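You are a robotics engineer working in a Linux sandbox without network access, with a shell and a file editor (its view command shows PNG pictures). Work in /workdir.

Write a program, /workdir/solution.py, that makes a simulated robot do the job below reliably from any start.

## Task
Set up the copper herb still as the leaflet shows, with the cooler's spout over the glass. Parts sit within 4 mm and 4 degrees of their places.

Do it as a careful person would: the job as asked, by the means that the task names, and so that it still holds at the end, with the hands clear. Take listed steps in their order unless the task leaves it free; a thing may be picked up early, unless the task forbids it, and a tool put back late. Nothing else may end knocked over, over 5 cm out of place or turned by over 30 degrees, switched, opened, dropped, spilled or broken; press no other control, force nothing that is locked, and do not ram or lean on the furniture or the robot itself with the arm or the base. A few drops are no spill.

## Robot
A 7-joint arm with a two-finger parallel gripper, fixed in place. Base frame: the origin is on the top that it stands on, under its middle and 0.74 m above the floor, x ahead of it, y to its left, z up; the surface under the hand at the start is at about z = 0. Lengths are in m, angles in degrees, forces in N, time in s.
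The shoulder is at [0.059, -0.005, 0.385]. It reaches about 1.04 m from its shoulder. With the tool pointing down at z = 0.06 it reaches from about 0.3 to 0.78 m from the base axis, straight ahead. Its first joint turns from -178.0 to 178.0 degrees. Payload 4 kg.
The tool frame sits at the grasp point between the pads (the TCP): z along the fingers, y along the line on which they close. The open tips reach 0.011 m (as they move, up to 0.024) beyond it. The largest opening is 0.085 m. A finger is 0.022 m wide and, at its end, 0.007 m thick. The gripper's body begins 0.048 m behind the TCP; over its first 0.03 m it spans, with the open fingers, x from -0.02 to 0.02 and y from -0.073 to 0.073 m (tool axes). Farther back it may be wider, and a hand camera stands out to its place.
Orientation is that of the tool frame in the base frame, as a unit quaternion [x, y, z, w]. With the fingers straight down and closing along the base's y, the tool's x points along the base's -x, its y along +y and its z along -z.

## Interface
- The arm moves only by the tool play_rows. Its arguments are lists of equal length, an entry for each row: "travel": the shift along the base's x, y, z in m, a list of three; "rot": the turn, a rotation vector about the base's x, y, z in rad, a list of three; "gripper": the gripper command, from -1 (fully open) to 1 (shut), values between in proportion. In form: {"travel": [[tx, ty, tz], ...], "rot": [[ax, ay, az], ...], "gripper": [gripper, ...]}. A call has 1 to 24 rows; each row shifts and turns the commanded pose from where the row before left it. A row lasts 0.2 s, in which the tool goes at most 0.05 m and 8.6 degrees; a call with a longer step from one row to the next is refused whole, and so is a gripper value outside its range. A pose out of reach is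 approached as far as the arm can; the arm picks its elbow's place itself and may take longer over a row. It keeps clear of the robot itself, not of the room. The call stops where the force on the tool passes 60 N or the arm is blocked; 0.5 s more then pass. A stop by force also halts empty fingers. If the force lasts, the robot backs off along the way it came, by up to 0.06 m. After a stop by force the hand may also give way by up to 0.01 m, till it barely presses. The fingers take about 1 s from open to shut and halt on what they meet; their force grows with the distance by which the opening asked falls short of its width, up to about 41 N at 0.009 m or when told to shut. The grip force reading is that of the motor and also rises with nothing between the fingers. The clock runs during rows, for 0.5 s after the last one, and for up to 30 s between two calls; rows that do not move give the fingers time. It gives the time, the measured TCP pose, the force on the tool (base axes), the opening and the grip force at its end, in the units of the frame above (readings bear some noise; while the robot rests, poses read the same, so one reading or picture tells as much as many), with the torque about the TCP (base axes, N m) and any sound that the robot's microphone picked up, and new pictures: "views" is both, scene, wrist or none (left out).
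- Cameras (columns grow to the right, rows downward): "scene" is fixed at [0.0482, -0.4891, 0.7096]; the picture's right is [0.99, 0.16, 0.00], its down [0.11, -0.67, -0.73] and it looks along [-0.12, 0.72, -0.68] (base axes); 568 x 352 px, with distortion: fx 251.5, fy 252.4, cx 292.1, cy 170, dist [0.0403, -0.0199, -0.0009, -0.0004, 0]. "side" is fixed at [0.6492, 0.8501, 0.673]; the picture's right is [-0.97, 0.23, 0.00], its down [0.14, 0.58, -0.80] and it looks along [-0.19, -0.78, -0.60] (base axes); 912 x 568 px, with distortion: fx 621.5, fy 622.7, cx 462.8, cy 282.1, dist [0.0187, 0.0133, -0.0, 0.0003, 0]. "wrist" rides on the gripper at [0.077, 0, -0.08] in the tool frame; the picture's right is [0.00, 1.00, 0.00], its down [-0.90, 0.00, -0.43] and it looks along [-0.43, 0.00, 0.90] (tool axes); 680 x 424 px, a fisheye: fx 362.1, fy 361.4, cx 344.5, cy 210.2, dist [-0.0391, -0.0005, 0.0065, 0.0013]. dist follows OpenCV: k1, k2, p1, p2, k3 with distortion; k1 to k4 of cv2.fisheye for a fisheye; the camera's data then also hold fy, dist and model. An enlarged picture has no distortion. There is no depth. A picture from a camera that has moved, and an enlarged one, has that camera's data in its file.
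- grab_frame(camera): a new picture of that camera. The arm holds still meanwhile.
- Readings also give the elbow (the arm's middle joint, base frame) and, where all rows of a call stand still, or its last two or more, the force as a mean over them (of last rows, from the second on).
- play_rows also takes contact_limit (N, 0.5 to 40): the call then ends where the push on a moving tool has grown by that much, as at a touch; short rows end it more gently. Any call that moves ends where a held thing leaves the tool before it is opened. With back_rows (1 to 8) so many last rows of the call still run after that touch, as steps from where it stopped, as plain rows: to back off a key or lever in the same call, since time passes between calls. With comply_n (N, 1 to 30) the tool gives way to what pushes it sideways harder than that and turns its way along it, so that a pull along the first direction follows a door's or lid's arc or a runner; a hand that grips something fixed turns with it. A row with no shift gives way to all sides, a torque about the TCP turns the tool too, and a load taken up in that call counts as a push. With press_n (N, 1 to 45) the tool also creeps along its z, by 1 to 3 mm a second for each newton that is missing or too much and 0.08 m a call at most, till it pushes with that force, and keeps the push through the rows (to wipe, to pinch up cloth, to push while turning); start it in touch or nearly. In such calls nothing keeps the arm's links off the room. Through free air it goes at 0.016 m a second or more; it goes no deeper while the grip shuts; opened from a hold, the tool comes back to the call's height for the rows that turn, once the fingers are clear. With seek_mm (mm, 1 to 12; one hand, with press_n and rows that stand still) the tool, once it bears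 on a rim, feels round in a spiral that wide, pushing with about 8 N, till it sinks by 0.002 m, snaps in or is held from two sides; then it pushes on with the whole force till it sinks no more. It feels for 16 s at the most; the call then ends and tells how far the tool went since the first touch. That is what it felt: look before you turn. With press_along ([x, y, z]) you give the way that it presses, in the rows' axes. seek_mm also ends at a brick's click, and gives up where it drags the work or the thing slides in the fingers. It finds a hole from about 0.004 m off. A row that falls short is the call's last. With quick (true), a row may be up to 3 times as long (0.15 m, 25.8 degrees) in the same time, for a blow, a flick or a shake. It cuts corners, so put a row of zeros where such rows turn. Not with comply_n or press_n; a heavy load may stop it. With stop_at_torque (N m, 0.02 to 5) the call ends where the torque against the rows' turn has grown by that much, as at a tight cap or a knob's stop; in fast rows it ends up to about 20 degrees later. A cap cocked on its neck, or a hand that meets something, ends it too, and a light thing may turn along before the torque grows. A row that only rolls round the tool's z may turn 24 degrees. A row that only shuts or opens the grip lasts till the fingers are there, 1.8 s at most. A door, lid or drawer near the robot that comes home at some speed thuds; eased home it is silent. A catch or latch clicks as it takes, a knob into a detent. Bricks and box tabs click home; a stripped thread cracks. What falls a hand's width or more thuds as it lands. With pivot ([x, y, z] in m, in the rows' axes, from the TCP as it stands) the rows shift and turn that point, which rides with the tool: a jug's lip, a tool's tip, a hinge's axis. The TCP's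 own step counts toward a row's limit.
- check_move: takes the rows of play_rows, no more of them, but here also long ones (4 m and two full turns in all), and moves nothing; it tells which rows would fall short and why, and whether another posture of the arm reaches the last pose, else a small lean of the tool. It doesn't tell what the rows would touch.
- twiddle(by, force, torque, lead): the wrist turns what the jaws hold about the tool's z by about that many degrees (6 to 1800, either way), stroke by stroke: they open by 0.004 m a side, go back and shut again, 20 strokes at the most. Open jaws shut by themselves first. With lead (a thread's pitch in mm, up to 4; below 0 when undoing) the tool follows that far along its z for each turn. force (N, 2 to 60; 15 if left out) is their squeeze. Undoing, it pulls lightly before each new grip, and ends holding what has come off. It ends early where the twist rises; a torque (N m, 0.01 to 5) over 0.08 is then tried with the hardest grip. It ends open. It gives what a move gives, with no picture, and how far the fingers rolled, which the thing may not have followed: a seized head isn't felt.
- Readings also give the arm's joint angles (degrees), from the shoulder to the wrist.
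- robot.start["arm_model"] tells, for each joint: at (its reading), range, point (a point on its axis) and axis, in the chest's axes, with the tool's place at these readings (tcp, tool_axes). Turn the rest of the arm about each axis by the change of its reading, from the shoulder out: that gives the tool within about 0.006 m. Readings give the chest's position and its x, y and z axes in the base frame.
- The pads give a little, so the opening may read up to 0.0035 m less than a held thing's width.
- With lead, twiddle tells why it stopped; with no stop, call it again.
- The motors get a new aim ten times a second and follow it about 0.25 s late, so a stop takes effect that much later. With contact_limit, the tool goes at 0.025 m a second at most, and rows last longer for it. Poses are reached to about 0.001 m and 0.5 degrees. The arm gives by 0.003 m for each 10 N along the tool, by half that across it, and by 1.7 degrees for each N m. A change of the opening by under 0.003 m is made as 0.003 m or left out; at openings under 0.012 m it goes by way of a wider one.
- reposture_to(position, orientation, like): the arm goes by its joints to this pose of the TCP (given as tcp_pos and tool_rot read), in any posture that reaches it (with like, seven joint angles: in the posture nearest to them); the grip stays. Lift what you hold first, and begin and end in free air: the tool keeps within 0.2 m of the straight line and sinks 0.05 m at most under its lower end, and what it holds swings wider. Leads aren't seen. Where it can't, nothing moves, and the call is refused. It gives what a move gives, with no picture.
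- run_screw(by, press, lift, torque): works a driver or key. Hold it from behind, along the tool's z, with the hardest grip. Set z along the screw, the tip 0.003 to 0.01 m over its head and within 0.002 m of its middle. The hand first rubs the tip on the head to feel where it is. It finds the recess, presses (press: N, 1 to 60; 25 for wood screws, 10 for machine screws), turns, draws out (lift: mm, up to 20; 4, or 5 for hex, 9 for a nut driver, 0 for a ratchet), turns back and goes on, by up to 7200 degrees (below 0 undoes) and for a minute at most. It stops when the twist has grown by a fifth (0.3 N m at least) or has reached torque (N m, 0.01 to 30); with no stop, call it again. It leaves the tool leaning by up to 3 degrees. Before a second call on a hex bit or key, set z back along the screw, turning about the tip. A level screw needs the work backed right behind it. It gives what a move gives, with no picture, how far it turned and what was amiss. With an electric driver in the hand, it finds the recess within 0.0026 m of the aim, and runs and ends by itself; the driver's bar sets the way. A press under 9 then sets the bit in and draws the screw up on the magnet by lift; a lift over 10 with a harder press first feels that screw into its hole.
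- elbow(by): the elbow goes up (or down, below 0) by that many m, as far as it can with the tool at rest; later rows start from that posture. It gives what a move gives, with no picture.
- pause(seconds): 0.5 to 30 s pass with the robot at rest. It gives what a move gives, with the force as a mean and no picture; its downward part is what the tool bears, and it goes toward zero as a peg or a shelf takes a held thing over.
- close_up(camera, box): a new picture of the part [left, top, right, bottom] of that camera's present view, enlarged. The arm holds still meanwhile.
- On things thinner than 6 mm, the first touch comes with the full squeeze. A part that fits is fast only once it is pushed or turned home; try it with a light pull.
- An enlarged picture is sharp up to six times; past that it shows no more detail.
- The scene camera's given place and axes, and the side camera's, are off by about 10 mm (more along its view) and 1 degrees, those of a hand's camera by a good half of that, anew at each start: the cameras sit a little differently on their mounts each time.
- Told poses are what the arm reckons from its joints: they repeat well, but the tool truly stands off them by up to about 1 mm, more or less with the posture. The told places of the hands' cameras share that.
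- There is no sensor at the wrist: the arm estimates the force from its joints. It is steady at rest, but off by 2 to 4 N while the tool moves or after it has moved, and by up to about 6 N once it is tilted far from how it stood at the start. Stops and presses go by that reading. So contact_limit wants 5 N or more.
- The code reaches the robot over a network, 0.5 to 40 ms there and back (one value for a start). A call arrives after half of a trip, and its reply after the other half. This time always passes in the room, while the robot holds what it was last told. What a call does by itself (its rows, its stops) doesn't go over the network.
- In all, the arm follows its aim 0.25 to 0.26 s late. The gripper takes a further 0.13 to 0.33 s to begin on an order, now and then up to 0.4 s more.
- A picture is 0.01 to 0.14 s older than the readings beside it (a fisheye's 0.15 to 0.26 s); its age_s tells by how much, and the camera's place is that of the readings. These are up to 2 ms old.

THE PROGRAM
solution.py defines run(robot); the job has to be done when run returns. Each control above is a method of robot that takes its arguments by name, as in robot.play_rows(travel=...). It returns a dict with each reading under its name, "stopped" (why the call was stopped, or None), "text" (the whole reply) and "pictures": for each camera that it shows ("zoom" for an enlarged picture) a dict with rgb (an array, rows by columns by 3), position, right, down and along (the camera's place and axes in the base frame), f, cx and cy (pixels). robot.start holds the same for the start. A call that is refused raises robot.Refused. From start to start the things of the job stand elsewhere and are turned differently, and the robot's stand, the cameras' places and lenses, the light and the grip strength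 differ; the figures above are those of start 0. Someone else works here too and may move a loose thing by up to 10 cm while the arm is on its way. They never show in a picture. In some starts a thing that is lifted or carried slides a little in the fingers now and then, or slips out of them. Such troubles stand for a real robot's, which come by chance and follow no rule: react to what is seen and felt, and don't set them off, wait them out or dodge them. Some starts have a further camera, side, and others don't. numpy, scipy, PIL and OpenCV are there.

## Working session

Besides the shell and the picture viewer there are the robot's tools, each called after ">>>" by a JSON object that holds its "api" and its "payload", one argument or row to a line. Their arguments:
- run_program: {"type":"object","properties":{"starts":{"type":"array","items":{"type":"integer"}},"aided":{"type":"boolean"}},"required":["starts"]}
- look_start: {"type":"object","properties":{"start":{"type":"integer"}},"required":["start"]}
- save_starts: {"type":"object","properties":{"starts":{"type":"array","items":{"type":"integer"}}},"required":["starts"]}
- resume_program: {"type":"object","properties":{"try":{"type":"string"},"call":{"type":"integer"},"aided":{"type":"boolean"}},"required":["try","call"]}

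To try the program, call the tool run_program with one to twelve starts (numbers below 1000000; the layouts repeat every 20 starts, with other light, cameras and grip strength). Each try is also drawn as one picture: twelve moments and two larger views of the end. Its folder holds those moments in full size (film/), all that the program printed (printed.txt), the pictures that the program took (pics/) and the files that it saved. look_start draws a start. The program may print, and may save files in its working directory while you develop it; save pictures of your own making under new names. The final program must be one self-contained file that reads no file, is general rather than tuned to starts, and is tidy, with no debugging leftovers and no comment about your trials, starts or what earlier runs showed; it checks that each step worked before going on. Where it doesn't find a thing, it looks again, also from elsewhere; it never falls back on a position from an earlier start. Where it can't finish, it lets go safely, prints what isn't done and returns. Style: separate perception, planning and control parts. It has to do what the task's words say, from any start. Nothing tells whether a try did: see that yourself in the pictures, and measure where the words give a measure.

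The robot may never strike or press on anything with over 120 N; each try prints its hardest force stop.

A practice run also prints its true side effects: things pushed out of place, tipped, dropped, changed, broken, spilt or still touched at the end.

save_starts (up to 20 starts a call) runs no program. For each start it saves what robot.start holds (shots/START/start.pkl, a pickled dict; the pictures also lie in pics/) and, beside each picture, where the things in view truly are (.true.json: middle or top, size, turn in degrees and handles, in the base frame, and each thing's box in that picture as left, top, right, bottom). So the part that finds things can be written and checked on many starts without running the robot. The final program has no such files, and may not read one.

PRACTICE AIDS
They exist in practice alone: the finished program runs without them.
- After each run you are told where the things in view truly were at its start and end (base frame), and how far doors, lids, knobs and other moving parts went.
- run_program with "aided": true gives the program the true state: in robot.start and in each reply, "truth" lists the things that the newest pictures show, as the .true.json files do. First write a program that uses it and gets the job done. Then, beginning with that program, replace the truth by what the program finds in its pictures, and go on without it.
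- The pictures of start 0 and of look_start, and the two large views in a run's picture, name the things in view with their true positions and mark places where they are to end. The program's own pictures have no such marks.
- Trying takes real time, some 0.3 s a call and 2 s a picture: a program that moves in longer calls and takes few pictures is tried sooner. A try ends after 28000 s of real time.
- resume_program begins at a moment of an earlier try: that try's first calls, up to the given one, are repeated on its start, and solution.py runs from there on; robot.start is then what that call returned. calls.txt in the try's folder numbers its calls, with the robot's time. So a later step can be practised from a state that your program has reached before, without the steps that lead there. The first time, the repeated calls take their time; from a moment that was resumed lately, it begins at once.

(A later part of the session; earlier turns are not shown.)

```bash
cd /workdir && cat src/30_views.py src/31_fitting.py
```

```text
# ======================================================================================
# Perception: pictures and their colours
# ======================================================================================

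def ramp(x, low, high):
    return np.clip((x - low) / (high - low), 0, 1)


def disc(radius):
    return cv2.getStructuringElement(cv2.MORPH_ELLIPSE, (2 * radius + 1,) * 2)


def hues_of(rgb):
    """Redness, goldenness and lightness, mixed so that shade changes the first two little."""
    r, g, b = cv2.split(np.log(cv2.GaussianBlur(rgb.astype(np.float32), (0, 0), 0.8) + 10))
    light = (r + g + b) / 3
    return np.dstack([r - g - 0.35 * (g - b), g - b + 0.3 * (light - 5), light])


def roughness_of(light):
    return cv2.GaussianBlur(np.abs(light - cv2.GaussianBlur(light, (0, 0), 2.5)), (0, 0), 3)


@functools.lru_cache(maxsize=500)
def coarse_surface(solid):
    return solid.surface(10 * MM)


class Camera:
    """The hand camera: how it truly sits in the tool frame, and the hues in which it shows wood."""
    PITCH = np.arcsin(0.43)
    NOMINAL = pose_of((0.0768, 0, -0.08), np.column_stack([
        EY, (-np.cos(PITCH), 0, -np.sin(PITCH)), (-np.sin(PITCH), 0, np.cos(PITCH))]))
    TOLERANCE = np.array([6 * MM] * 3 + [0.6 * DEG] * 3)

    def __init__(self, table_picture):
        self.pose = self.NOMINAL
        hues = hues_of(table_picture)
        smooth = hues[(roughness_of(hues[..., 2]) < 0.03) & (np.abs(hues[..., 0]) < 0.12) & (hues[..., 2] > 4.2)]
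        gold = np.percentile(smooth[:, 1], 90)
        for _ in range(5):
            self.wood = np.median(smooth[np.abs(smooth[:, 1] - gold) < 0.06], axis=0)
            gold = self.wood[1]

    def adjust(self, step):
        self.pose = self.pose @ pose_of(step[:3], turn(step[3:]))


class View:
    """A picture of the hand camera, fisheye or enlarged, with the hand as it stood."""

    def __init__(self, picture, camera, tcp, opening):
        self.rgb, self.camera, self.opening = picture["rgb"], camera, opening
        axes = Rotation.from_matrix(np.column_stack([picture[name] for name in ("right", "down", "along")]))
        self.tool = pose_of(tcp, axes.as_matrix() @ Camera.NOMINAL[:3, :3].T)
        self.focal = np.array([picture["f"], picture.get("fy", picture["f"])])
        self.middle = np.array([picture["cx"], picture["cy"]])
        self.bend = np.array(picture["dist"]) if picture.get("model") == "fisheye" else None
        self.size = np.array(self.rgb.shape[1::-1])
        self.masks = {}

    @property
    def pose(self):
        return self.tool @ self.camera.pose

    @property
    def eye(self):
        return self.pose[:3, 3]

    def project(self, points, pose=None):
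        p = apply(inverse(self.pose if pose is None else pose), points)
        if self.bend is None:
            scale = 1 / np.maximum(p[..., 2], 1e-3)
        else:
            radius = np.maximum(np.hypot(p[..., 0], p[..., 1]), 1e-9)
            angle = np.minimum(np.arctan2(radius, p[..., 2]), 1.3)
            scale = angle * np.polyval(np.r_[self.bend[::-1], 1], angle ** 2) / radius
        return p[..., :2] * scale[..., None] * self.focal + self.middle

    def silhouette(self, bodies):
        """Where the bodies, a list of (solids, pose), stand in the picture; hollows count as filled."""
        mask = np.zeros(self.rgb.shape[:2], np.uint8)
        for solids, pose in bodies:
            for solid in solids:
                pixels = self.project(apply(pose, coarse_surface(solid)))
                cv2.fillConvexPoly(mask, cv2.convexHull(np.round(pixels).astype(np.int32)), 1)
        return mask

    @property
    def open_mask(self):
        """Where the picture shows the world and not the hand or the lens's rim."""
        key = np.round(self.camera.pose / (2 * MM))[:3, 3].tobytes()
        if key not in self.masks:
            mask = 1 - self.silhouette([(finger_solids(self.opening) + linkage_solids(self.opening), self.tool)])
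            if self.bend is not None:
                mask &= cv2.circle(np.zeros_like(mask), self.middle.astype(int), int(self.focal[0]), 1, -1)
            self.masks = {key: cv2.erode(mask, disc(4), borderValue=0)}
        return self.masks[key]

    def read(self, image, pixels):
        """An image's values at the pixels; those beyond it read as its border."""
        index = np.clip(np.round(pixels), 0, self.size - 1).astype(int)
        return image[index[..., 1], index[..., 0]]

    def shows(self, points):
        return self.read(self.open_mask, self.project(points)) > 0

    def tones(self):
        """The colours on a scale on which edges in shadow count like edges in the light."""
        return cv2.GaussianBlur(np.log(self.rgb.astype(np.float32) + 30), (0, 0), 0.7)

    @property
    def hues(self):
        return hues_of(self.rgb) - self.camera.wood

    def materials(self):
        """How much each pixel looks like copper, brass, green and iron."""
        red, gold, light = cv2.split(self.hues)
        yellow = gold - 0.3 * light
        copper = ramp(red + 0.06 * np.minimum(light, 0), 0.09, 0.2)
        green = ramp(-red - 0.35 * np.maximum(yellow, 0) + 0.25 * np.minimum(yellow, 0), 0.0, 0.09)
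        green *= ramp(-red, 0.04, 0.1) * ramp(red, -0.72, -0.58)
        brass = ramp(gold, 0.15, 0.35) * (1 - copper) * (1 - green)
        iron = ramp(-gold, 0.27, 0.4) * ramp(-light, 0.0, 0.35) * (1 - copper)
        return np.dstack([copper, brass, green, iron])

    def bare(self):
        """Where the picture shows the bare table."""
        red, gold, light = cv2.split(self.hues)
        wood = (np.abs(red) < 0.08) & (np.abs(gold - 0.025) < 0.125) & (light > -1.2) & (roughness_of(light) < 0.035)
        return cv2.morphologyEx(wood.astype(np.uint8), cv2.MORPH_OPEN, disc(3))


# ======================================================================================
# Perception: laying a body's outline on the edges in the pictures
# ======================================================================================

class Outline:
    """The visible outline of a body in a view, and the picture's edges to either side of it."""
    STEP = 0.5

    def __init__(self, view, solids, pose, reach, others=()):
        self.view = view
        eye = apply(inverse(pose), view.eye)
        spacing = max(2 * MM, 3 * np.linalg.norm(eye) / view.focal[0])
        pieces = [piece for solid in solids for piece in solid.outline(eye, spacing)]
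        points, tangents, normals = (np.vstack(column) @ pose[:3, :3].T for column in zip(*pieces))
        points += pose[:3, 3]
        keep = view.shows(points)
        keep[keep] = ~hidden((points + 0.6 * MM * normals)[keep], view.eye, [(solids, pose), *others])
        self.points = points[keep]
        self.pixels = view.project(self.points)
        slope = np.stack([view.project(self.points + 1e-5 * axis) - self.pixels for axis in np.eye(3)], -1) / 1e-5
        self.along = unit(np.einsum("nij,nj->ni", slope, tangents[keep]))
        self.across = self.along[:, ::-1] * (1, -1)
        self.gain = np.einsum("ni,nij->nj", self.across, slope)
        self.scale = np.linalg.norm(self.gain, axis=1)
        if len(self.points):
            self.scan(reach)

    def scan(self, reach):
        half = int(np.ceil((reach * self.scale.max() + 3) / self.STEP))
        self.offsets = np.arange(-half, half + 1) * self.STEP
        tones, colour = self.view.tones, 0
        for slide in (-2.4, -1.2, 0, 1.2, 2.4):
            at = (self.pixels + slide * self.along)[:, None] + self.offsets[:, None] * self.across[:, None]
            colour += cv2.remap(tones, at.astype(np.float32), None, cv2.INTER_CUBIC, borderMode=cv2.BORDER_REPLICATE)
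        contrast = np.linalg.norm(ndimage.gaussian_filter1d(colour / 5, 1.2, axis=1, order=1), axis=2) / self.STEP
        self.contrast = contrast
        ridge = np.maximum(contrast - 0.8 * ndimage.uniform_filter1d(contrast, 17, axis=1), 0)
        self.strength = ridge / (ridge + 0.025)

    def rates(self, twists, pivot):
        """Pixels by which each point crosses its edge for each twist (shift, turn about the pivot)."""
        return np.hstack([self.gain, np.cross(self.points - pivot, self.gain)]) @ twists.T

    def camera_rates(self):
        return self.rates(-Camera.TOLERANCE[:, None] * np.kron(np.eye(2), self.view.pose[:3, :3].T), self.view.eye)

    def votes(self, shifts, slack):
        """Summed edge strength for each column of pixel shifts, allowing some slack (m)."""
        width = 2 * int(slack * np.median(self.scale) / self.STEP) + 1
        blurred = ndimage.uniform_filter1d(ndimage.maximum_filter1d(self.strength, width, axis=1), width, axis=1)
        index = np.clip(np.round((shifts - self.offsets[0]) / self.STEP), 0, len(self.offsets) - 1)
        return np.take_along_axis(blurred, index.astype(int), axis=1).sum(axis=0)

    def nearest_edges(self, expected, slack):
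        """For each point the offset and the merit of the likeliest edge near the expected offset."""
        left, mid, right = self.contrast[:, :-2], self.contrast[:, 1:-1], self.contrast[:, 2:]
        spread = np.maximum(slack * self.scale, 0.8)[:, None]
        closeness = np.exp(-0.5 * ((self.offsets[1:-1] - expected[:, None]) / spread) ** 2)
        merit = ((mid >= left) & (mid > right)) * self.strength[:, 1:-1] * closeness
        rows, best = np.arange(len(merit)), merit.argmax(axis=1)
        a, b, c = left[rows, best], mid[rows, best], right[rows, best]
        offset = self.offsets[best + 1] + self.STEP * np.clip(0.5 * (c - a) / np.maximum(2 * b - a - c, 1e-9), -1, 1)
        return offset, merit[rows, best]


def outlines_of(views, solids, pose, reach, others=()):
    outlines = [Outline(view, solids, pose, reach, others) for view in views]
    return [outline for outline in outlines if len(outline.points) > 12]


def best_guess(outlines, rates, spread):
    """The step, in standard deviations, that gathers most votes; spread (m) is how far one moves the body."""
    random, count = np.random.default_rng(0), sum(len(outline.points) for outline in outlines)
    steps, width = random.uniform(-2.5, 2.5, (1500, rates[0].shape[1])), 0.35
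    for _ in range(4):
        slack = max(0.6 * width * spread, 0.3 * MM)
        votes = sum(outline.votes(rate @ steps.T, slack) for outline, rate in zip(outlines, rates)) / count
        leaders = steps[np.argsort(0.002 * np.sum(steps ** 2, axis=1) - votes)[:25]]
        steps = np.clip(np.repeat(leaders, 24, axis=0) + random.normal(0, width, (600, len(leaders[0]))), -3, 3)
        width *= 0.55
    return leaders[0]


def solve_edges(outlines, rates, slack, step, expected):
    """Improves a step, in standard deviations from the expected one; also each point's merit."""
    matrix = np.vstack(rates)
    noise = np.concatenate([np.hypot(0.7, 0.4 * MM * outline.scale) for outline in outlines])
    for shrink in (1.6, 1.3, 1.0, 1.0, 1.0):
        found = [outline.nearest_edges(rate @ step, slack * shrink) for outline, rate in zip(outlines, rates)]
        offset, merit = (np.concatenate(column) for column in zip(*found))
        weighted = matrix * (merit / noise ** 2)[:, None]
        step = np.linalg.solve(weighted.T @ matrix + np.eye(len(step)), weighted.T @ offset + expected)
    return step, merit


def freedom(shift, spin=(0, 0, 0), axes=np.eye(3)):
    """Twists of one standard deviation each, from shifts (mm) and turns (degrees) along the axes."""
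    sizes = np.r_[np.multiply(shift, MM), np.multiply(spin, DEG)]
    return (sizes[:, None] * np.kron(np.eye(2), axes.T))[sizes > 0]


def sliding(part, shift, spin=3.0):
    """The freedom of a part that stands upright."""
    return freedom((shift, shift, 0), (0, 0, 0 if part.round else spin))


def twisted(pose, twist, pivot):
    return shifted(turned(pose, twist[3:], pivot), twist[:3])


@dataclass(eq=False)
class Sighting:
    """A fitted pose, how well edges and colours bear it out (0 to 1), and on how many points."""
    pose: np.ndarray
    edges: float = 0.0
    colour: float = 0.0
    points: int = 0

    @property
    def sure(self):
        return self.edges > 0.3 and self.colour > 0.3 and self.points > 50


def colour_match(views, part, pose, others=()):
    """How far the part's marks show its main material."""
    material, marks = part.marks[0]
    marks, values = apply(pose, marks), []
    for view in views:
        seen = marks[view.shows(marks)]
        values += list(view.read(view.materials, view.project(seen[~hidden(seen, view.eye, others)]))[:, material])
    return float(np.mean(values)) if values else 0.0


def fit(views, part, pose, twists, others=(), pivot=None):
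    """The pose near a given one, within the freedom of the twists, that suits the pictures best."""
    pivot = apply(pose, part.centre) if pivot is None else pivot
    arms = apply(pose, part.skin[::7]) - pivot
    spread = np.linalg.norm(twists[:, None, :3] + np.cross(twists[:, None, 3:], arms), axis=2).mean(axis=1).max()
    total = np.zeros(len(twists))
    for reach, slack in ((3.5 * spread, 1.0 * MM), (3 * MM, 0.7 * MM), (2 * MM, 0.5 * MM)):
        outlines = outlines_of(views, part.solids, twisted(pose, total @ twists, pivot), reach, others)
        if not outlines:
            return Sighting(pose)
        rates = [outline.rates(twists, pivot + total @ twists[:, :3]) for outline in outlines]
        step = 0 * total if total.any() else best_guess(outlines, rates, spread)
        step, merit = solve_edges(outlines, rates, slack, step, -total)
        total = total + step
    pose = twisted(pose, total @ twists, pivot)
    return Sighting(pose, merit.mean(), colour_match(views, part, pose, others), len(merit))


def calibrate(views, camera, base):
    """Adjusts the camera's seat till all views see the base at one place, which is returned."""
    twists = sliding(BASE, 8, 1.5)
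    for reach in np.array([30, 30, 8, 5, 3, 2]) * MM:
        outlines = [outline for outline in outlines_of(views, BASE.solids, base, reach) if len(outline.points) > 120]
        if not outlines:
            break
        pivot, step = apply(base, BASE.centre), np.zeros(9)
        own = [outline.rates(twists, pivot) for outline in outlines]
        rates = [np.hstack([outline.camera_rates(), rate]) for outline, rate in zip(outlines, own)]
        if reach > 10 * MM:
            seen = np.concatenate([rate @ best_guess([outline], [rate], 8 * MM) for outline, rate in zip(outlines, own)])
            matrix, scale = np.vstack(rates), np.concatenate([outline.scale for outline in outlines]) * MM
            step = least_squares(lambda x: np.r_[(matrix @ x - seen) / scale, 2 * x], step, loss="soft_l1").x
        else:
            step = solve_edges(outlines, rates, reach / 4, step, step)[0]
        camera.adjust(step[:6] * Camera.TOLERANCE)
        base = twisted(base, step[6:] @ twists, pivot)
    return base
```

```bash
cd /workdir && cat src/32_maps.py src/40_planning.py src/50_arm.py
```

```text
# ======================================================================================
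# Perception: maps of the table from several pictures
# ======================================================================================

TALLEST = 0.28  # of what may stand on the table
WALL = 1.0      # the height that the room beyond the table is given


class Grid:
    """Square cells over the table; rows run along x and columns along y."""
    CELL, CORNER, SHAPE = 5 * MM, np.array([-0.4, -1.15]), (320, 460)

    @classmethod
    def cells(cls, points):
        index = np.clip((points[..., :2] - cls.CORNER) / cls.CELL + 0.5, 0, np.array(cls.SHAPE) - 1).astype(int)
        return index[..., 0], index[..., 1]

    @classmethod
    @functools.lru_cache(maxsize=None)
    def centres(cls, merge=1):
        ticks = [(np.arange(count // merge) + 0.5) * merge - 0.5 for count in cls.SHAPE]
        flat = np.stack(np.meshgrid(*ticks, indexing="ij"), axis=-1) * cls.CELL + cls.CORNER
        return np.dstack([flat, np.zeros(flat.shape[:2])])

    @classmethod
    def laid_flat(cls, view, image, z):
        """An image of a view as it falls on the level plane at a height."""
        pixels = cv2.resize(view.project(cls.centres(4) + z * EZ).astype(np.float32), cls.SHAPE[::-1])
        return cv2.remap(image, pixels, None, cv2.INTER_LINEAR)

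    @classmethod
    def heights(cls, bodies):
        """How high the bodies, a list of (part, pose), stand over each cell."""
        heights = np.zeros(cls.SHAPE, np.float32)
        for part, pose in bodies:
            points = apply(pose, part.skin)
            np.maximum.at(heights, cls.cells(points), points[:, 2])
        return heights


def table_top(views):
    """The cells of the table that the robot stands on, as far as the views show it."""
    wood = sum(Grid.laid_flat(view, view.bare & view.open_mask, 0) for view in views) > 0
    wood = cv2.morphologyEx(wood.astype(np.uint8), cv2.MORPH_CLOSE, disc(3))
    wood = cv2.morphologyEx(wood, cv2.MORPH_OPEN, disc(4))
    _, labels, stats, _ = cv2.connectedComponentsWithStats(wood)
    near = np.linalg.norm(Grid.centres() - SHOULDER, axis=2) < 0.55
    stretches = [label for label in np.unique(labels[near]) if label and stats[label, cv2.CC_STAT_AREA] > 400]
    corners = np.vstack([np.argwhere(np.isin(labels, stretches)), Grid.cells(SHOULDER)])
    return cv2.fillConvexPoly(np.zeros_like(wood), cv2.convexHull(corners[:, ::-1].astype(np.int32)), 1)


def faint_things(views):
    """The feet of clear things: compact patches of the table that look a little greyer from all sides."""
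    hues = np.max([np.where(Grid.laid_flat(view, view.open_mask, 0.01)[..., None],
                            Grid.laid_flat(view, cv2.GaussianBlur(view.hues, (0, 0), 2), 0.01), -1) for view in views], 0)
    gold = np.uint8(255 * ramp(hues[..., 1], -0.3, 0.2))
    greyer = (cv2.medianBlur(gold, 41) > gold + 20.0) & (hues[..., 1] > -0.2) & (hues[..., 2] < 0.25)
    _, labels, stats, _ = cv2.connectedComponentsWithStats(cv2.morphologyEx(np.uint8(greyer), cv2.MORPH_OPEN, disc(4)))
    return np.isin(labels, np.flatnonzero(stats[:, cv2.CC_STAT_AREA] < 500))


def clutter_heights(views, bodies, top):
    """How high things other than the known bodies may stand: the room through which no view sees the table."""
    clear = []
    for view in views:
        telling = cv2.morphologyEx(np.uint8(view.materials.max(axis=2) > 0.15), cv2.MORPH_OPEN, disc(1))
        known = cv2.dilate(view.silhouette([(part.solids, pose) for part, pose in bodies]) & telling, disc(11))
        clear.append((cv2.erode(view.bare, disc(1)) | known) & view.open_mask)
    heights, filled = np.zeros(Grid.SHAPE, np.float32), np.ones(Grid.SHAPE, np.uint8)
    for z in np.arange(0, TALLEST, 0.02):
        filled = cv2.dilate(filled, disc(1)) * (sum(Grid.laid_flat(*pair, z) for pair in zip(views, clear)) == 0)
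        filled = cv2.morphologyEx(filled, cv2.MORPH_OPEN, disc(2))
        heights[filled > 0] = min(1.3 * z + 0.02, TALLEST) if z > 0.03 else 0
    faint = faint_things(views) & (cv2.dilate(Grid.heights(bodies), disc(9)) == 0)
    heights = np.maximum(heights, np.float32(0.16) * cv2.dilate(np.uint8(faint), disc(10)))
    return np.where(cv2.dilate(top, disc(10)), heights, np.float32(WALL))


class Evidence:
    """For each small cube over the table, the share of the views that show each material at it."""
    LAYER, LAYERS = 10 * MM, 14

    def __init__(self, views, ignored):
        """What the ignored bodies, a list of (solids, pose), cover in a view counts as not seen."""
        masks = [np.float32(view.open_mask > cv2.dilate(view.silhouette(ignored), disc(2))) for view in views]
        images = [view.materials * mask[..., None] for view, mask in zip(views, masks)]
        self.shares = np.zeros((4, self.LAYERS, *Grid.SHAPE), np.float32)
        for layer in range(self.LAYERS):
            seen, shown = (sum(Grid.laid_flat(*pair, (layer + 0.5) * self.LAYER) for pair in zip(views, stack))
                           for stack in (masks, images))
            self.shares[:, layer] = shown.transpose(2, 0, 1) / np.maximum(seen, 1.5)

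    def mean_at(self, material, points, cells):
        """The mean share at the points, with their origin put on each of the cells."""
        layer = np.clip(points[:, 2] / self.LAYER, 0, self.LAYERS - 1).astype(int)
        row, column = np.round(points[:, :2] / Grid.CELL).astype(int).T
        offsets = (layer * Grid.SHAPE[0] + row) * Grid.SHAPE[1] + column
        return self.shares[material].take(cells[:, None] + offsets, mode="clip").mean(axis=1)

    def likely_poses(self, part, attitudes, region, count):
        """(score, pose) for where, in a region of cells, the part's colours show and stop short round it."""
        main, marks = part.marks[0]
        near = cv2.dilate(np.uint8(self.shares[main].max(axis=0) > 0.3), disc(10))
        cells, found, best = np.flatnonzero(near & region), [], []
        for attitude in attitudes if len(cells) else ():
            score = sum(weight * self.mean_at(material, apply(attitude, points), cells)
                        for weight, (material, points) in zip((1, 0.4), part.marks))
            score -= self.mean_at(main, halo_of(apply(attitude, marks)), cells)
            found += [(score[k], shifted(attitude, Grid.centres().reshape(-1, 3)[cells[k]]))
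                      for k in np.argsort(-score)[:200]]
        for score, pose in sorted(found, key=lambda entry: -entry[0]):
            if len(best) == count or score < 0.1:
                break
            if not any(alike(part, pose, other, 25 * MM, 25 * DEG) for _, other in best):
                best.append((score, pose))
        return best


def halo_of(points):
    """Points a little outside the widest outline of a cloud, seen from above."""
    corners = points[cv2.convexHull(np.float32(points[:, :2]), returnPoints=False)[:, 0]]
    rim = np.vstack([line_points(a, b, 12 * MM) for a, b in zip(corners, np.roll(corners, -1, axis=0))])
    return rim + 12 * MM * np.cross(unit(np.roll(rim, -1, axis=0) - np.roll(rim, 1, axis=0)), EZ)


def alike(part, a, b, distance, angle):
    """Whether two poses of a part are the same to within a distance and an angle."""
    apart = np.linalg.norm(apply(a, part.centre) - apply(b, part.centre))
    return apart < distance and (lean_of(inverse(a) @ b) if part.round else gap_between(a, b)[1]) < angle


def standing(part):
    """The attitudes in which a part stands upright on the table, or the pipe on its rest."""
    return [upright(0, 0, 0, yaw) for yaw in np.arange(0, 1 if part.round else 360, 6) * DEG]


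def with_spout(views, pose, others):
    """The cooler's pose, turned about its axis till the spout lies on copper, and how much copper that is."""
    turns = [pose @ upright(0, 0, 0, yaw) for yaw in np.arange(0, 360, 3) * DEG]
    points = np.array([apply(turned_pose, along(SPOUT_PATH)[1:]) for turned_pose in turns])
    shown, seen = np.zeros((2, len(turns)))
    for view in views:
        pixels = view.project(points)
        free = view.read(view.open_mask > cv2.dilate(view.silhouette([(CAN.solids, pose)]), disc(2)), pixels)
        free &= ~hidden(points.reshape(-1, 3), view.eye, others).reshape(free.shape)
        shown += np.sum(view.read(view.materials[..., COPPER], pixels) * free, axis=1)
        seen += free.sum(axis=1)
    share = ndimage.uniform_filter1d(shown / (seen + 3), 3, mode="wrap")
    return turns[share.argmax()], share.max()


def find(part, views, region, bodies, count=4):
    """The likeliest sighting of a part in a region of cells, apart from the known bodies, or None."""
    shape = CAN if part is COOLER else part
    others = [(other.solids, pose) for other, pose in bodies]
    ignored = [(other.solids, pose) for other, pose in bodies if other.marks and other.marks[0][0] == part.marks[0][0]]
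    rated = [(score, fit(views, shape, pose, sliding(shape, 3), others))
             for score, pose in Evidence(views, ignored).likely_poses(shape, standing(shape), region, count)]
    DEBUG and print('     ', part.name, [(round(score, 2), round(seen.edges, 2), round(seen.colour, 2)) for score, seen in rated])  # DEV
    rated = [(score * seen.edges, seen) for score, seen in rated if seen.sure]
    if not rated:
        return None
    seen = max(rated, key=lambda entry: entry[0])[1]
    if part is COOLER:
        pose, share = with_spout(views, seen.pose, others)
        DEBUG and print('      spout', share)  # DEV
        return fit(views, part, pose, sliding(part, 1, 2), others) if share > 0.3 else None
    return seen


# ======================================================================================
# Planning: postures, free room, routes and grips
# ======================================================================================

IMPOSSIBLE = 1e3


def polar_of(pose):
    """A tool pose as (radius, bearing, height, twist against the bearing, lean about x, lean about y)."""
    x, y, z = pose[:3, 3] - SHOULDER
    qx, qy, qz, qw = Rotation.from_matrix(pose[:3, :3] @ DOWN).as_quat()
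    bearing, azimuth = np.arctan2(y, x), 2 * np.arctan2(qz, qw)
    lean = rotvec_of(turn(-azimuth * EZ) @ pose[:3, :3] @ DOWN)
    return np.array([np.hypot(x, y), bearing, z, wrap(azimuth - bearing), lean[0], lean[1]])


def polar_pose(radius, bearing, height, twist, lean_x=0.0, lean_y=0.0):
    return pose_of(SHOULDER + radius * heading(bearing) + height * EZ,
                   turn((bearing + twist) * EZ) @ turn((lean_x, lean_y, 0)) @ DOWN)


def straight(start, goal, stride=0.03, swing=6 * DEG):
    """Poses on the straight way to a goal, without the first."""
    shift, spin = goal[:3, 3] - start[:3, 3], rotvec_of(goal[:3, :3] @ start[:3, :3].T)
    count = max(1, int(np.ceil(max(np.linalg.norm(shift) / stride, np.linalg.norm(spin) / swing))))
    return [pose_of(start[:3, 3] + share * shift, turn(share * spin) @ start[:3, :3])
            for share in np.arange(1, count + 1) / count]


def backed(pose, distance):
    return shifted(pose, -distance * pose[:3, 2])


class Kinematics:
    """The arm's joints, from its model; all methods work on stacks of postures and poses."""

    def __init__(self, start):
        model = start["arm_model"]
        chest = pose_of(start["chest position"], np.transpose(start["chest axes"]))
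        self.home = np.radians(model["at"])
        self.low, self.high = np.radians(model["range"]).T
        self.points, self.axes = apply(chest, model["point"]), unit(np.array(model["axis"]) @ chest[:3, :3].T)
        self.tool = chest @ pose_of(model["tcp"], Rotation.from_matrix(np.transpose(model["tool_axes"])).as_matrix())
        self.twists = np.zeros((7, 4, 4))
        self.twists[:, :3, :3] = np.cross(np.eye(3), self.axes[:, None])
        self.twists[:, :3, 3] = np.cross(self.points, self.axes)

    def forward(self, joints):
        """The tool's poses, and the points and axes of the joints."""
        angle = (joints - self.home)[..., None, None]
        frames = np.eye(4) + np.sin(angle) * self.twists + (1 - np.cos(angle)) * (self.twists @ self.twists)
        for k in range(1, 7):
            frames[:, k] = frames[:, k - 1] @ frames[:, k]
        points = (frames[..., :3, :3] @ self.points[..., None])[..., 0] + frames[..., :3, 3]
        return frames[:, -1] @ self.tool, points, (frames[..., :3, :3] @ self.axes[..., None])[..., 0]

    def approach(self, joints, goals, rounds, free=np.ones(7)):
        """Least joint motion toward the goals, as the robot makes it; also the distance that is left."""
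        for _ in range(rounds):
            tools, points, axes = self.forward(joints)
            spin = Rotation.from_matrix(goals[:, :3, :3] @ tools[:, :3, :3].swapaxes(1, 2)).as_rotvec()
            error = np.hstack([goals[:, :3, 3] - tools[:, :3, 3], 0.3 * spin])
            rates = np.concatenate([np.cross(axes, tools[:, None, :3, 3] - points), 0.3 * axes], -1) * free[:, None]
            step = (rates @ np.linalg.solve(rates.swapaxes(1, 2) @ rates + 1e-4 * np.eye(6), error[..., None]))[..., 0]
            step /= np.maximum(1, np.abs(step).max(axis=1, keepdims=True) / 0.4)
            joints = np.clip(joints + step, self.low, self.high)
        return joints, np.linalg.norm(error, axis=1)

    def postures(self, goals, swing=0.0):
        """Elbow-up postures for the goals, and their strain."""
        polar = np.array([polar_of(goal) for goal in goals])
        seeds = np.tile([0, 0.6, swing, 1.5, 0, 1.0, 0], (len(goals), 1))
        seeds[:, 0], seeds[:, 6] = polar[:, 1], polar[:, 3]
        joints, miss = self.approach(seeds, np.array(goals), 16, free=np.arange(7) != 2)
        return joints, self.strain(joints, miss)

    def strain(self, joints, miss):
        """How near the postures come to a joint's stop, the stretched arm or the straight wrist."""
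        room = np.minimum(joints - self.low, self.high - joints)
        room[:, 3] = np.minimum(room[:, 3] + 2 * DEG, joints[:, 3] - 12 * DEG)
        room = np.column_stack([room, joints[:, 5] - 5 * DEG])
        cost = np.sum(np.maximum(1 - room / (25 * DEG), 0) ** 2, axis=1) * 3
        return cost + IMPOSSIBLE * ((miss > 2 * MM) | (room.min(axis=1) < 4 * DEG))

    def rehearse(self, joints, poses):
        """The posture at the end of a way, and the worst strain on it."""
        joints, worst = joints[None], 0.0
        for pose in poses:
            joints, miss = self.approach(joints, pose[None], 3)
            worst = max(worst, self.strain(joints, miss)[0])
        return joints[0], worst


class Relief:
    """How high things stand over each spot of the table."""
    PENALTIES = ((0, 100.0), (1, 12.0), (2, 4.0), (4, 1.5), (6, 0.5))

    def __init__(self, bodies, clutter=None):
        known = Grid.heights(bodies)
        heights = known if clutter is None else np.maximum(known, clutter)
        self.layers = [(self.grown(heights, cells), cost) for cells, cost in self.PENALTIES]
        self.solid = self.grown(known, 0)

    @staticmethod
    def grown(heights, cells):
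        wide = cv2.dilate(heights, disc(cells))
        return np.where(wide > 0, wide + 0.7 * cells * Grid.CELL, 0) + 3 * MM

    def crowding(self, poses, points):
        """For each pose, how near points that ride with it come to other things."""
        placed = points @ poses[:, :3, :3].swapaxes(1, 2) + poses[:, None, :3, 3]
        cells, z = Grid.cells(placed), placed[..., 2]
        cost = IMPOSSIBLE * (z < self.solid[cells]).any(axis=1)
        for heights, penalty in self.layers:
            cost = cost + penalty * np.sqrt(np.minimum((z < heights[cells]).sum(axis=1) + 0.0, 40) / 10)
        return cost

    def lacking(self, poses, points):
        """By how much each pose has to rise to pass well over everything."""
        placed = points @ poses[:, :3, :3].swapaxes(1, 2) + poses[:, None, :3, 3]
        return np.maximum(self.layers[-1][0][Grid.cells(placed)] + 20 * MM - placed[..., 2], 0).max(axis=1)


@functools.lru_cache(maxsize=None)
def hand_points(opening):
    return np.vstack([solid.surface(12 * MM if solid.bound < 0.1 else 25 * MM) for solid in hand_solids(opening)])


def route(start, twist, goal, relief, points):
    """A way round the robot and over everything; twist is the reading of the last joint at the start."""
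    first, last = polar_of(start), polar_of(goal)
    first[3] = twist + wrap(first[3] - twist)
    change = last - first
    length = np.linalg.norm([change[0], change[1] * max(first[0], last[0]), change[2]])
    swing = np.hypot(change[1] + change[3], np.linalg.norm(change[4:]))
    count = int(max(length / 0.03, swing / (6 * DEG))) + 1
    poses = np.array([polar_pose(*(first + share * change)) for share in np.linspace(0, 1, count + 1)])
    lift = ndimage.maximum_filter1d(relief.lacking(poses, points), 3)
    steps = np.abs(np.subtract.outer(np.arange(count + 1), np.arange(count + 1)))
    poses[:, 2, 3] += np.max(lift - 0.02 * steps, axis=1)
    corners = [start, *poses, goal]
    return [pose for a, b in zip(corners, corners[1:]) if max(gap_between(a, b)) > 1e-4
            for pose in straight(a, b, 0.045, 8 * DEG)]


def grip_on(part, pitch, side=1, roll=0.0):
    """The tool's pose in the part's frame, pitched about the closing line, from either side."""
    rotation = turn((0 if side > 0 else np.pi) * EZ) @ DOWN @ turn(pitch * EY)
    if roll:
        rotation = turn(roll * unit(np.subtract(PIPE_PATH[6], PIPE_PATH[5]))) @ rotation
    tip = tip_reach(part.width)
    tool = pose_of(part.hold - (tip - 14 * MM) * rotation[:, 2], rotation)
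    lowest = apply(tool, [(-11 * MM, 0, tip), (11 * MM, 0, tip)])[:, 2].min()
    return shifted(tool, max(part.floor - lowest, 0) * EZ)


def opening_for(part):
    return min(part.width + 24 * MM, WIDEST)


@dataclass
class Plan:
    """How one part is taken and set down: the tool's poses at both ends."""
    pick: np.ndarray
    place: np.ndarray
    posture: np.ndarray


class Planner:
    HOVER, LIFT = 0.09, 0.04

    def __init__(self, start):
        self.kinematics = Kinematics(start)

    def grips(self, part):
        """Grips (the tool's pose in the part's frame) with their cost."""
        pitches = np.radians([0, -12, 12, -24, 24, -34, 34, -44, 44, -54, 54, 64])
        if part is PIPE:
            return [(grip_on(part, pitch - side * 19.5 * DEG, side, roll * DEG), (pitch / 0.5) ** 2)
                    for side in (-1, 1) for roll in (-25, 25) for pitch in pitches[:9]]
        return [(grip_on(part, pitch, side), (pitch / 0.5) ** 2)
                for side in ((1, -1) if part is STAND else (1,)) for pitch in pitches]

    def rate(self, tools, relief, opening, swing=0.0):
        """Cost and posture of reaching down to each tool pose from where it hovers."""
        tools = np.array(tools)
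        joints, cost = self.kinematics.postures([backed(tool, self.HOVER) for tool in tools], swing)
        cost += self.kinematics.strain(*self.kinematics.approach(joints, tools, 6))
        able = np.flatnonzero(cost < IMPOSSIBLE)
        if len(able):
            cost[able] += np.max([relief.crowding(np.array([backed(tool, back) for tool in tools[able]]),
                                                  hand_points(opening)) for back in (0, 0.03, 0.06)], axis=0)
        return cost, joints

    def transfer(self, part, here, there, relief, joints_now):
        """The best plan to move a part from here to there, or None."""
        grips = self.grips(part)
        yaws = np.array([upright(0, 0, 0, yaw) for yaw in np.arange(0, 360 if part is not PIPE else 1, 15) * DEG])
        held = np.array([yaws @ grip for grip, _ in grips])
        picks, places = (pose @ held.reshape(-1, 4, 4) for pose in (here, there))
        for swing in (0.0, -0.6, 0.6):
            pick_cost, joints = self.rate(picks, relief, opening_for(part), swing)
            place_cost, ends = self.rate(places, relief, opening_for(part), swing)
            pick_cost += np.repeat([cost for _, cost in grips], len(yaws)) + 0.05 * np.abs(joints[:, 6] - joints_now[6])
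            pairs = [(pick_cost[i] + place_cost[j] + 0.2 * abs(joints[i, 6] - ends[j, 6]), i, j)
                     for i in np.flatnonzero(pick_cost < IMPOSSIBLE)
                     for j in (range(i - i % len(yaws), i - i % len(yaws) + len(yaws)) if part.round else [i])]
            for cost, i, j in sorted(pairs)[:40]:
                if cost < IMPOSSIBLE and self.feasible(part, here, picks[i], places[j], joints[i], relief):
                    print(f"   plan {part.name}: cost {cost:.1f} pick {pick_cost[i]:.1f} q {np.degrees(joints[i]).round()} -> {np.degrees(ends[j]).round()}")  # DEV
                    return Plan(picks[i], places[j], joints[i])
        return None

    def load_points(self, part, held):
        """The hand and what it holds (its pose in the tool frame), as points in the tool frame."""
        return np.vstack([hand_points(part.width), apply(held, part.skin[::5])])

    def feasible(self, part, here, pick, place, joints, relief):
        lifted, above = shifted(pick, self.LIFT * EZ), shifted(place, self.LIFT * EZ)
        way = straight(backed(pick, self.HOVER), pick) + straight(pick, lifted)
        way += route(lifted, joints[6], above, relief, self.load_points(part, inverse(pick) @ here))
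        way += straight(above, place) + straight(place, backed(place, 0.05))
        return self.kinematics.rehearse(joints, way)[1] < IMPOSSIBLE

    def lookout(self, point, distance, relief, joints_now, seen_from=(), screens=(), slant=30 * DEG):
        """A pose and posture from which the camera has a clear view of a point, unlike the views so far."""
        tools = []
        for azimuth, pitch in itertools.product(np.arange(0, 360, 20) * DEG, np.radians([-20, 0, 20, 40, 55, 70])):
            rotation = turn(azimuth * EZ) @ DOWN @ turn(pitch * EY)
            ahead = apply(Camera.NOMINAL, distance * unit(np.array([0, -0.1, 1])))
            tools.append(pose_of(point - rotation @ ahead, rotation))
        tools = np.array(tools)
        joints, cost = self.kinematics.postures(tools)
        eyes = (tools @ Camera.NOMINAL)[:, :3, 3]
        sights = unit(eyes - point)
        cost += relief.crowding(tools, hand_points(WIDEST)) + 400 * relief.lacking(tools, hand_points(WIDEST))
        cost += 0.3 * np.abs(joints[:, 6] - joints_now[6]) + 4 * (np.arccos(sights[:, 2]) - slant) ** 2
        for earlier in seen_from:
            cost += 6 * np.maximum(1 - np.linalg.norm(sights - unit(earlier - point), axis=1) / 0.9, 0)
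        for k in np.flatnonzero(cost < IMPOSSIBLE):
            cost[k] += 10 * hidden(point + 0.015 * np.array([EX, -EX, EY, -EY, EZ]), eyes[k], screens).mean()
        best = cost.argmin()
        return (tools[best], joints[best]) if cost[best] < IMPOSSIBLE else None


# ======================================================================================
# Control: the arm
# ======================================================================================

class Trouble(Exception):
    """Something didn't go as planned."""


class Arm:
    """The robot's motions and pictures, with its latest readings."""

    def __init__(self, robot):
        self.robot, self.asked = robot, WIDEST
        self.read(robot.start)
        picture = robot.start["pictures"]["wrist"]
        self.camera = Camera(picture["rgb"])
        self.first_view = self.view_of(picture)

    def read(self, reply):
        self.pose = pose_of(reply["tcp_pos"], Rotation.from_quat(reply["tool_rot"]).as_matrix())
        self.joints, self.width = np.radians(reply["joint angles"]), reply["grip_width"]
        self.force, self.stopped = np.array(reply["wrist_force"]), reply["stopped"]
        self.reply = reply

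    def follow(self, poses, **options):
        """Runs through the poses, one to a row; False if the robot stopped on the way."""
        for first in range(0, len(poses), 24):
            chain = [self.pose, *straight(self.pose, poses[first], 0.048, 8.4 * DEG), *poses[first + 1:first + 24]]
            travel = [(b[:3, 3] - a[:3, 3]).tolist() for a, b in zip(chain, chain[1:])]
            rot = [rotvec_of(b[:3, :3] @ a[:3, :3].T).tolist() for a, b in zip(chain, chain[1:])]
            for rows in (slice(k, k + 24) for k in range(0, len(travel), 24)):
                grip = [1 - 2 * self.asked / WIDEST] * len(travel[rows])
                self.read(self.robot.play_rows(travel=travel[rows], rot=rot[rows], gripper=grip, **options))
                if self.stopped:
                    return False
        return True

    def glide(self, goal, stride=0.03, **options):
        return self.follow(straight(self.pose, goal, stride), **options)

    def jaws(self, width):
        self.asked = float(np.clip(width, 0, WIDEST))
        still = [[0.0, 0.0, 0.0]]
        self.read(self.robot.play_rows(travel=still, rot=still, gripper=[1 - 2 * self.asked / WIDEST]))

    def reposture(self, pose, joints):
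        try:
            self.read(self.robot.reposture_to(position=pose[:3, 3].tolist(), like=np.degrees(joints).tolist(),
                                              orientation=Rotation.from_matrix(pose[:3, :3]).as_quat().tolist()))
        except self.robot.Refused:
            return False
        return not self.stopped

    def settle(self):
        """Lets the arm come to rest, since a picture is older than the readings beside it."""
        self.read(self.robot.pause(seconds=0.5))

    def view_of(self, picture):
        return View(picture, self.camera, self.pose[:3, 3], self.width)

    def picture(self):
        self.settle()
        return self.view_of(self.robot.grab_frame(camera="wrist")["pictures"]["wrist"])

    def close_up(self, points):
        """An enlarged picture that takes in the points."""
        self.settle()
        size = self.first_view.size
        pixels = np.clip(self.first_view.project(points, self.pose @ self.camera.pose), 0, size)
        middle, half = (pixels.min(axis=0) + pixels.max(axis=0)) / 2, max(np.ptp(pixels, axis=0).max() / 2 + 20, 57)
        box = np.r_[np.maximum(middle - half, 0), np.minimum(middle + half, size)]
        return self.view_of(self.robot.close_up(camera="wrist", box=[int(side) for side in box])["pictures"]["zoom"])
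```

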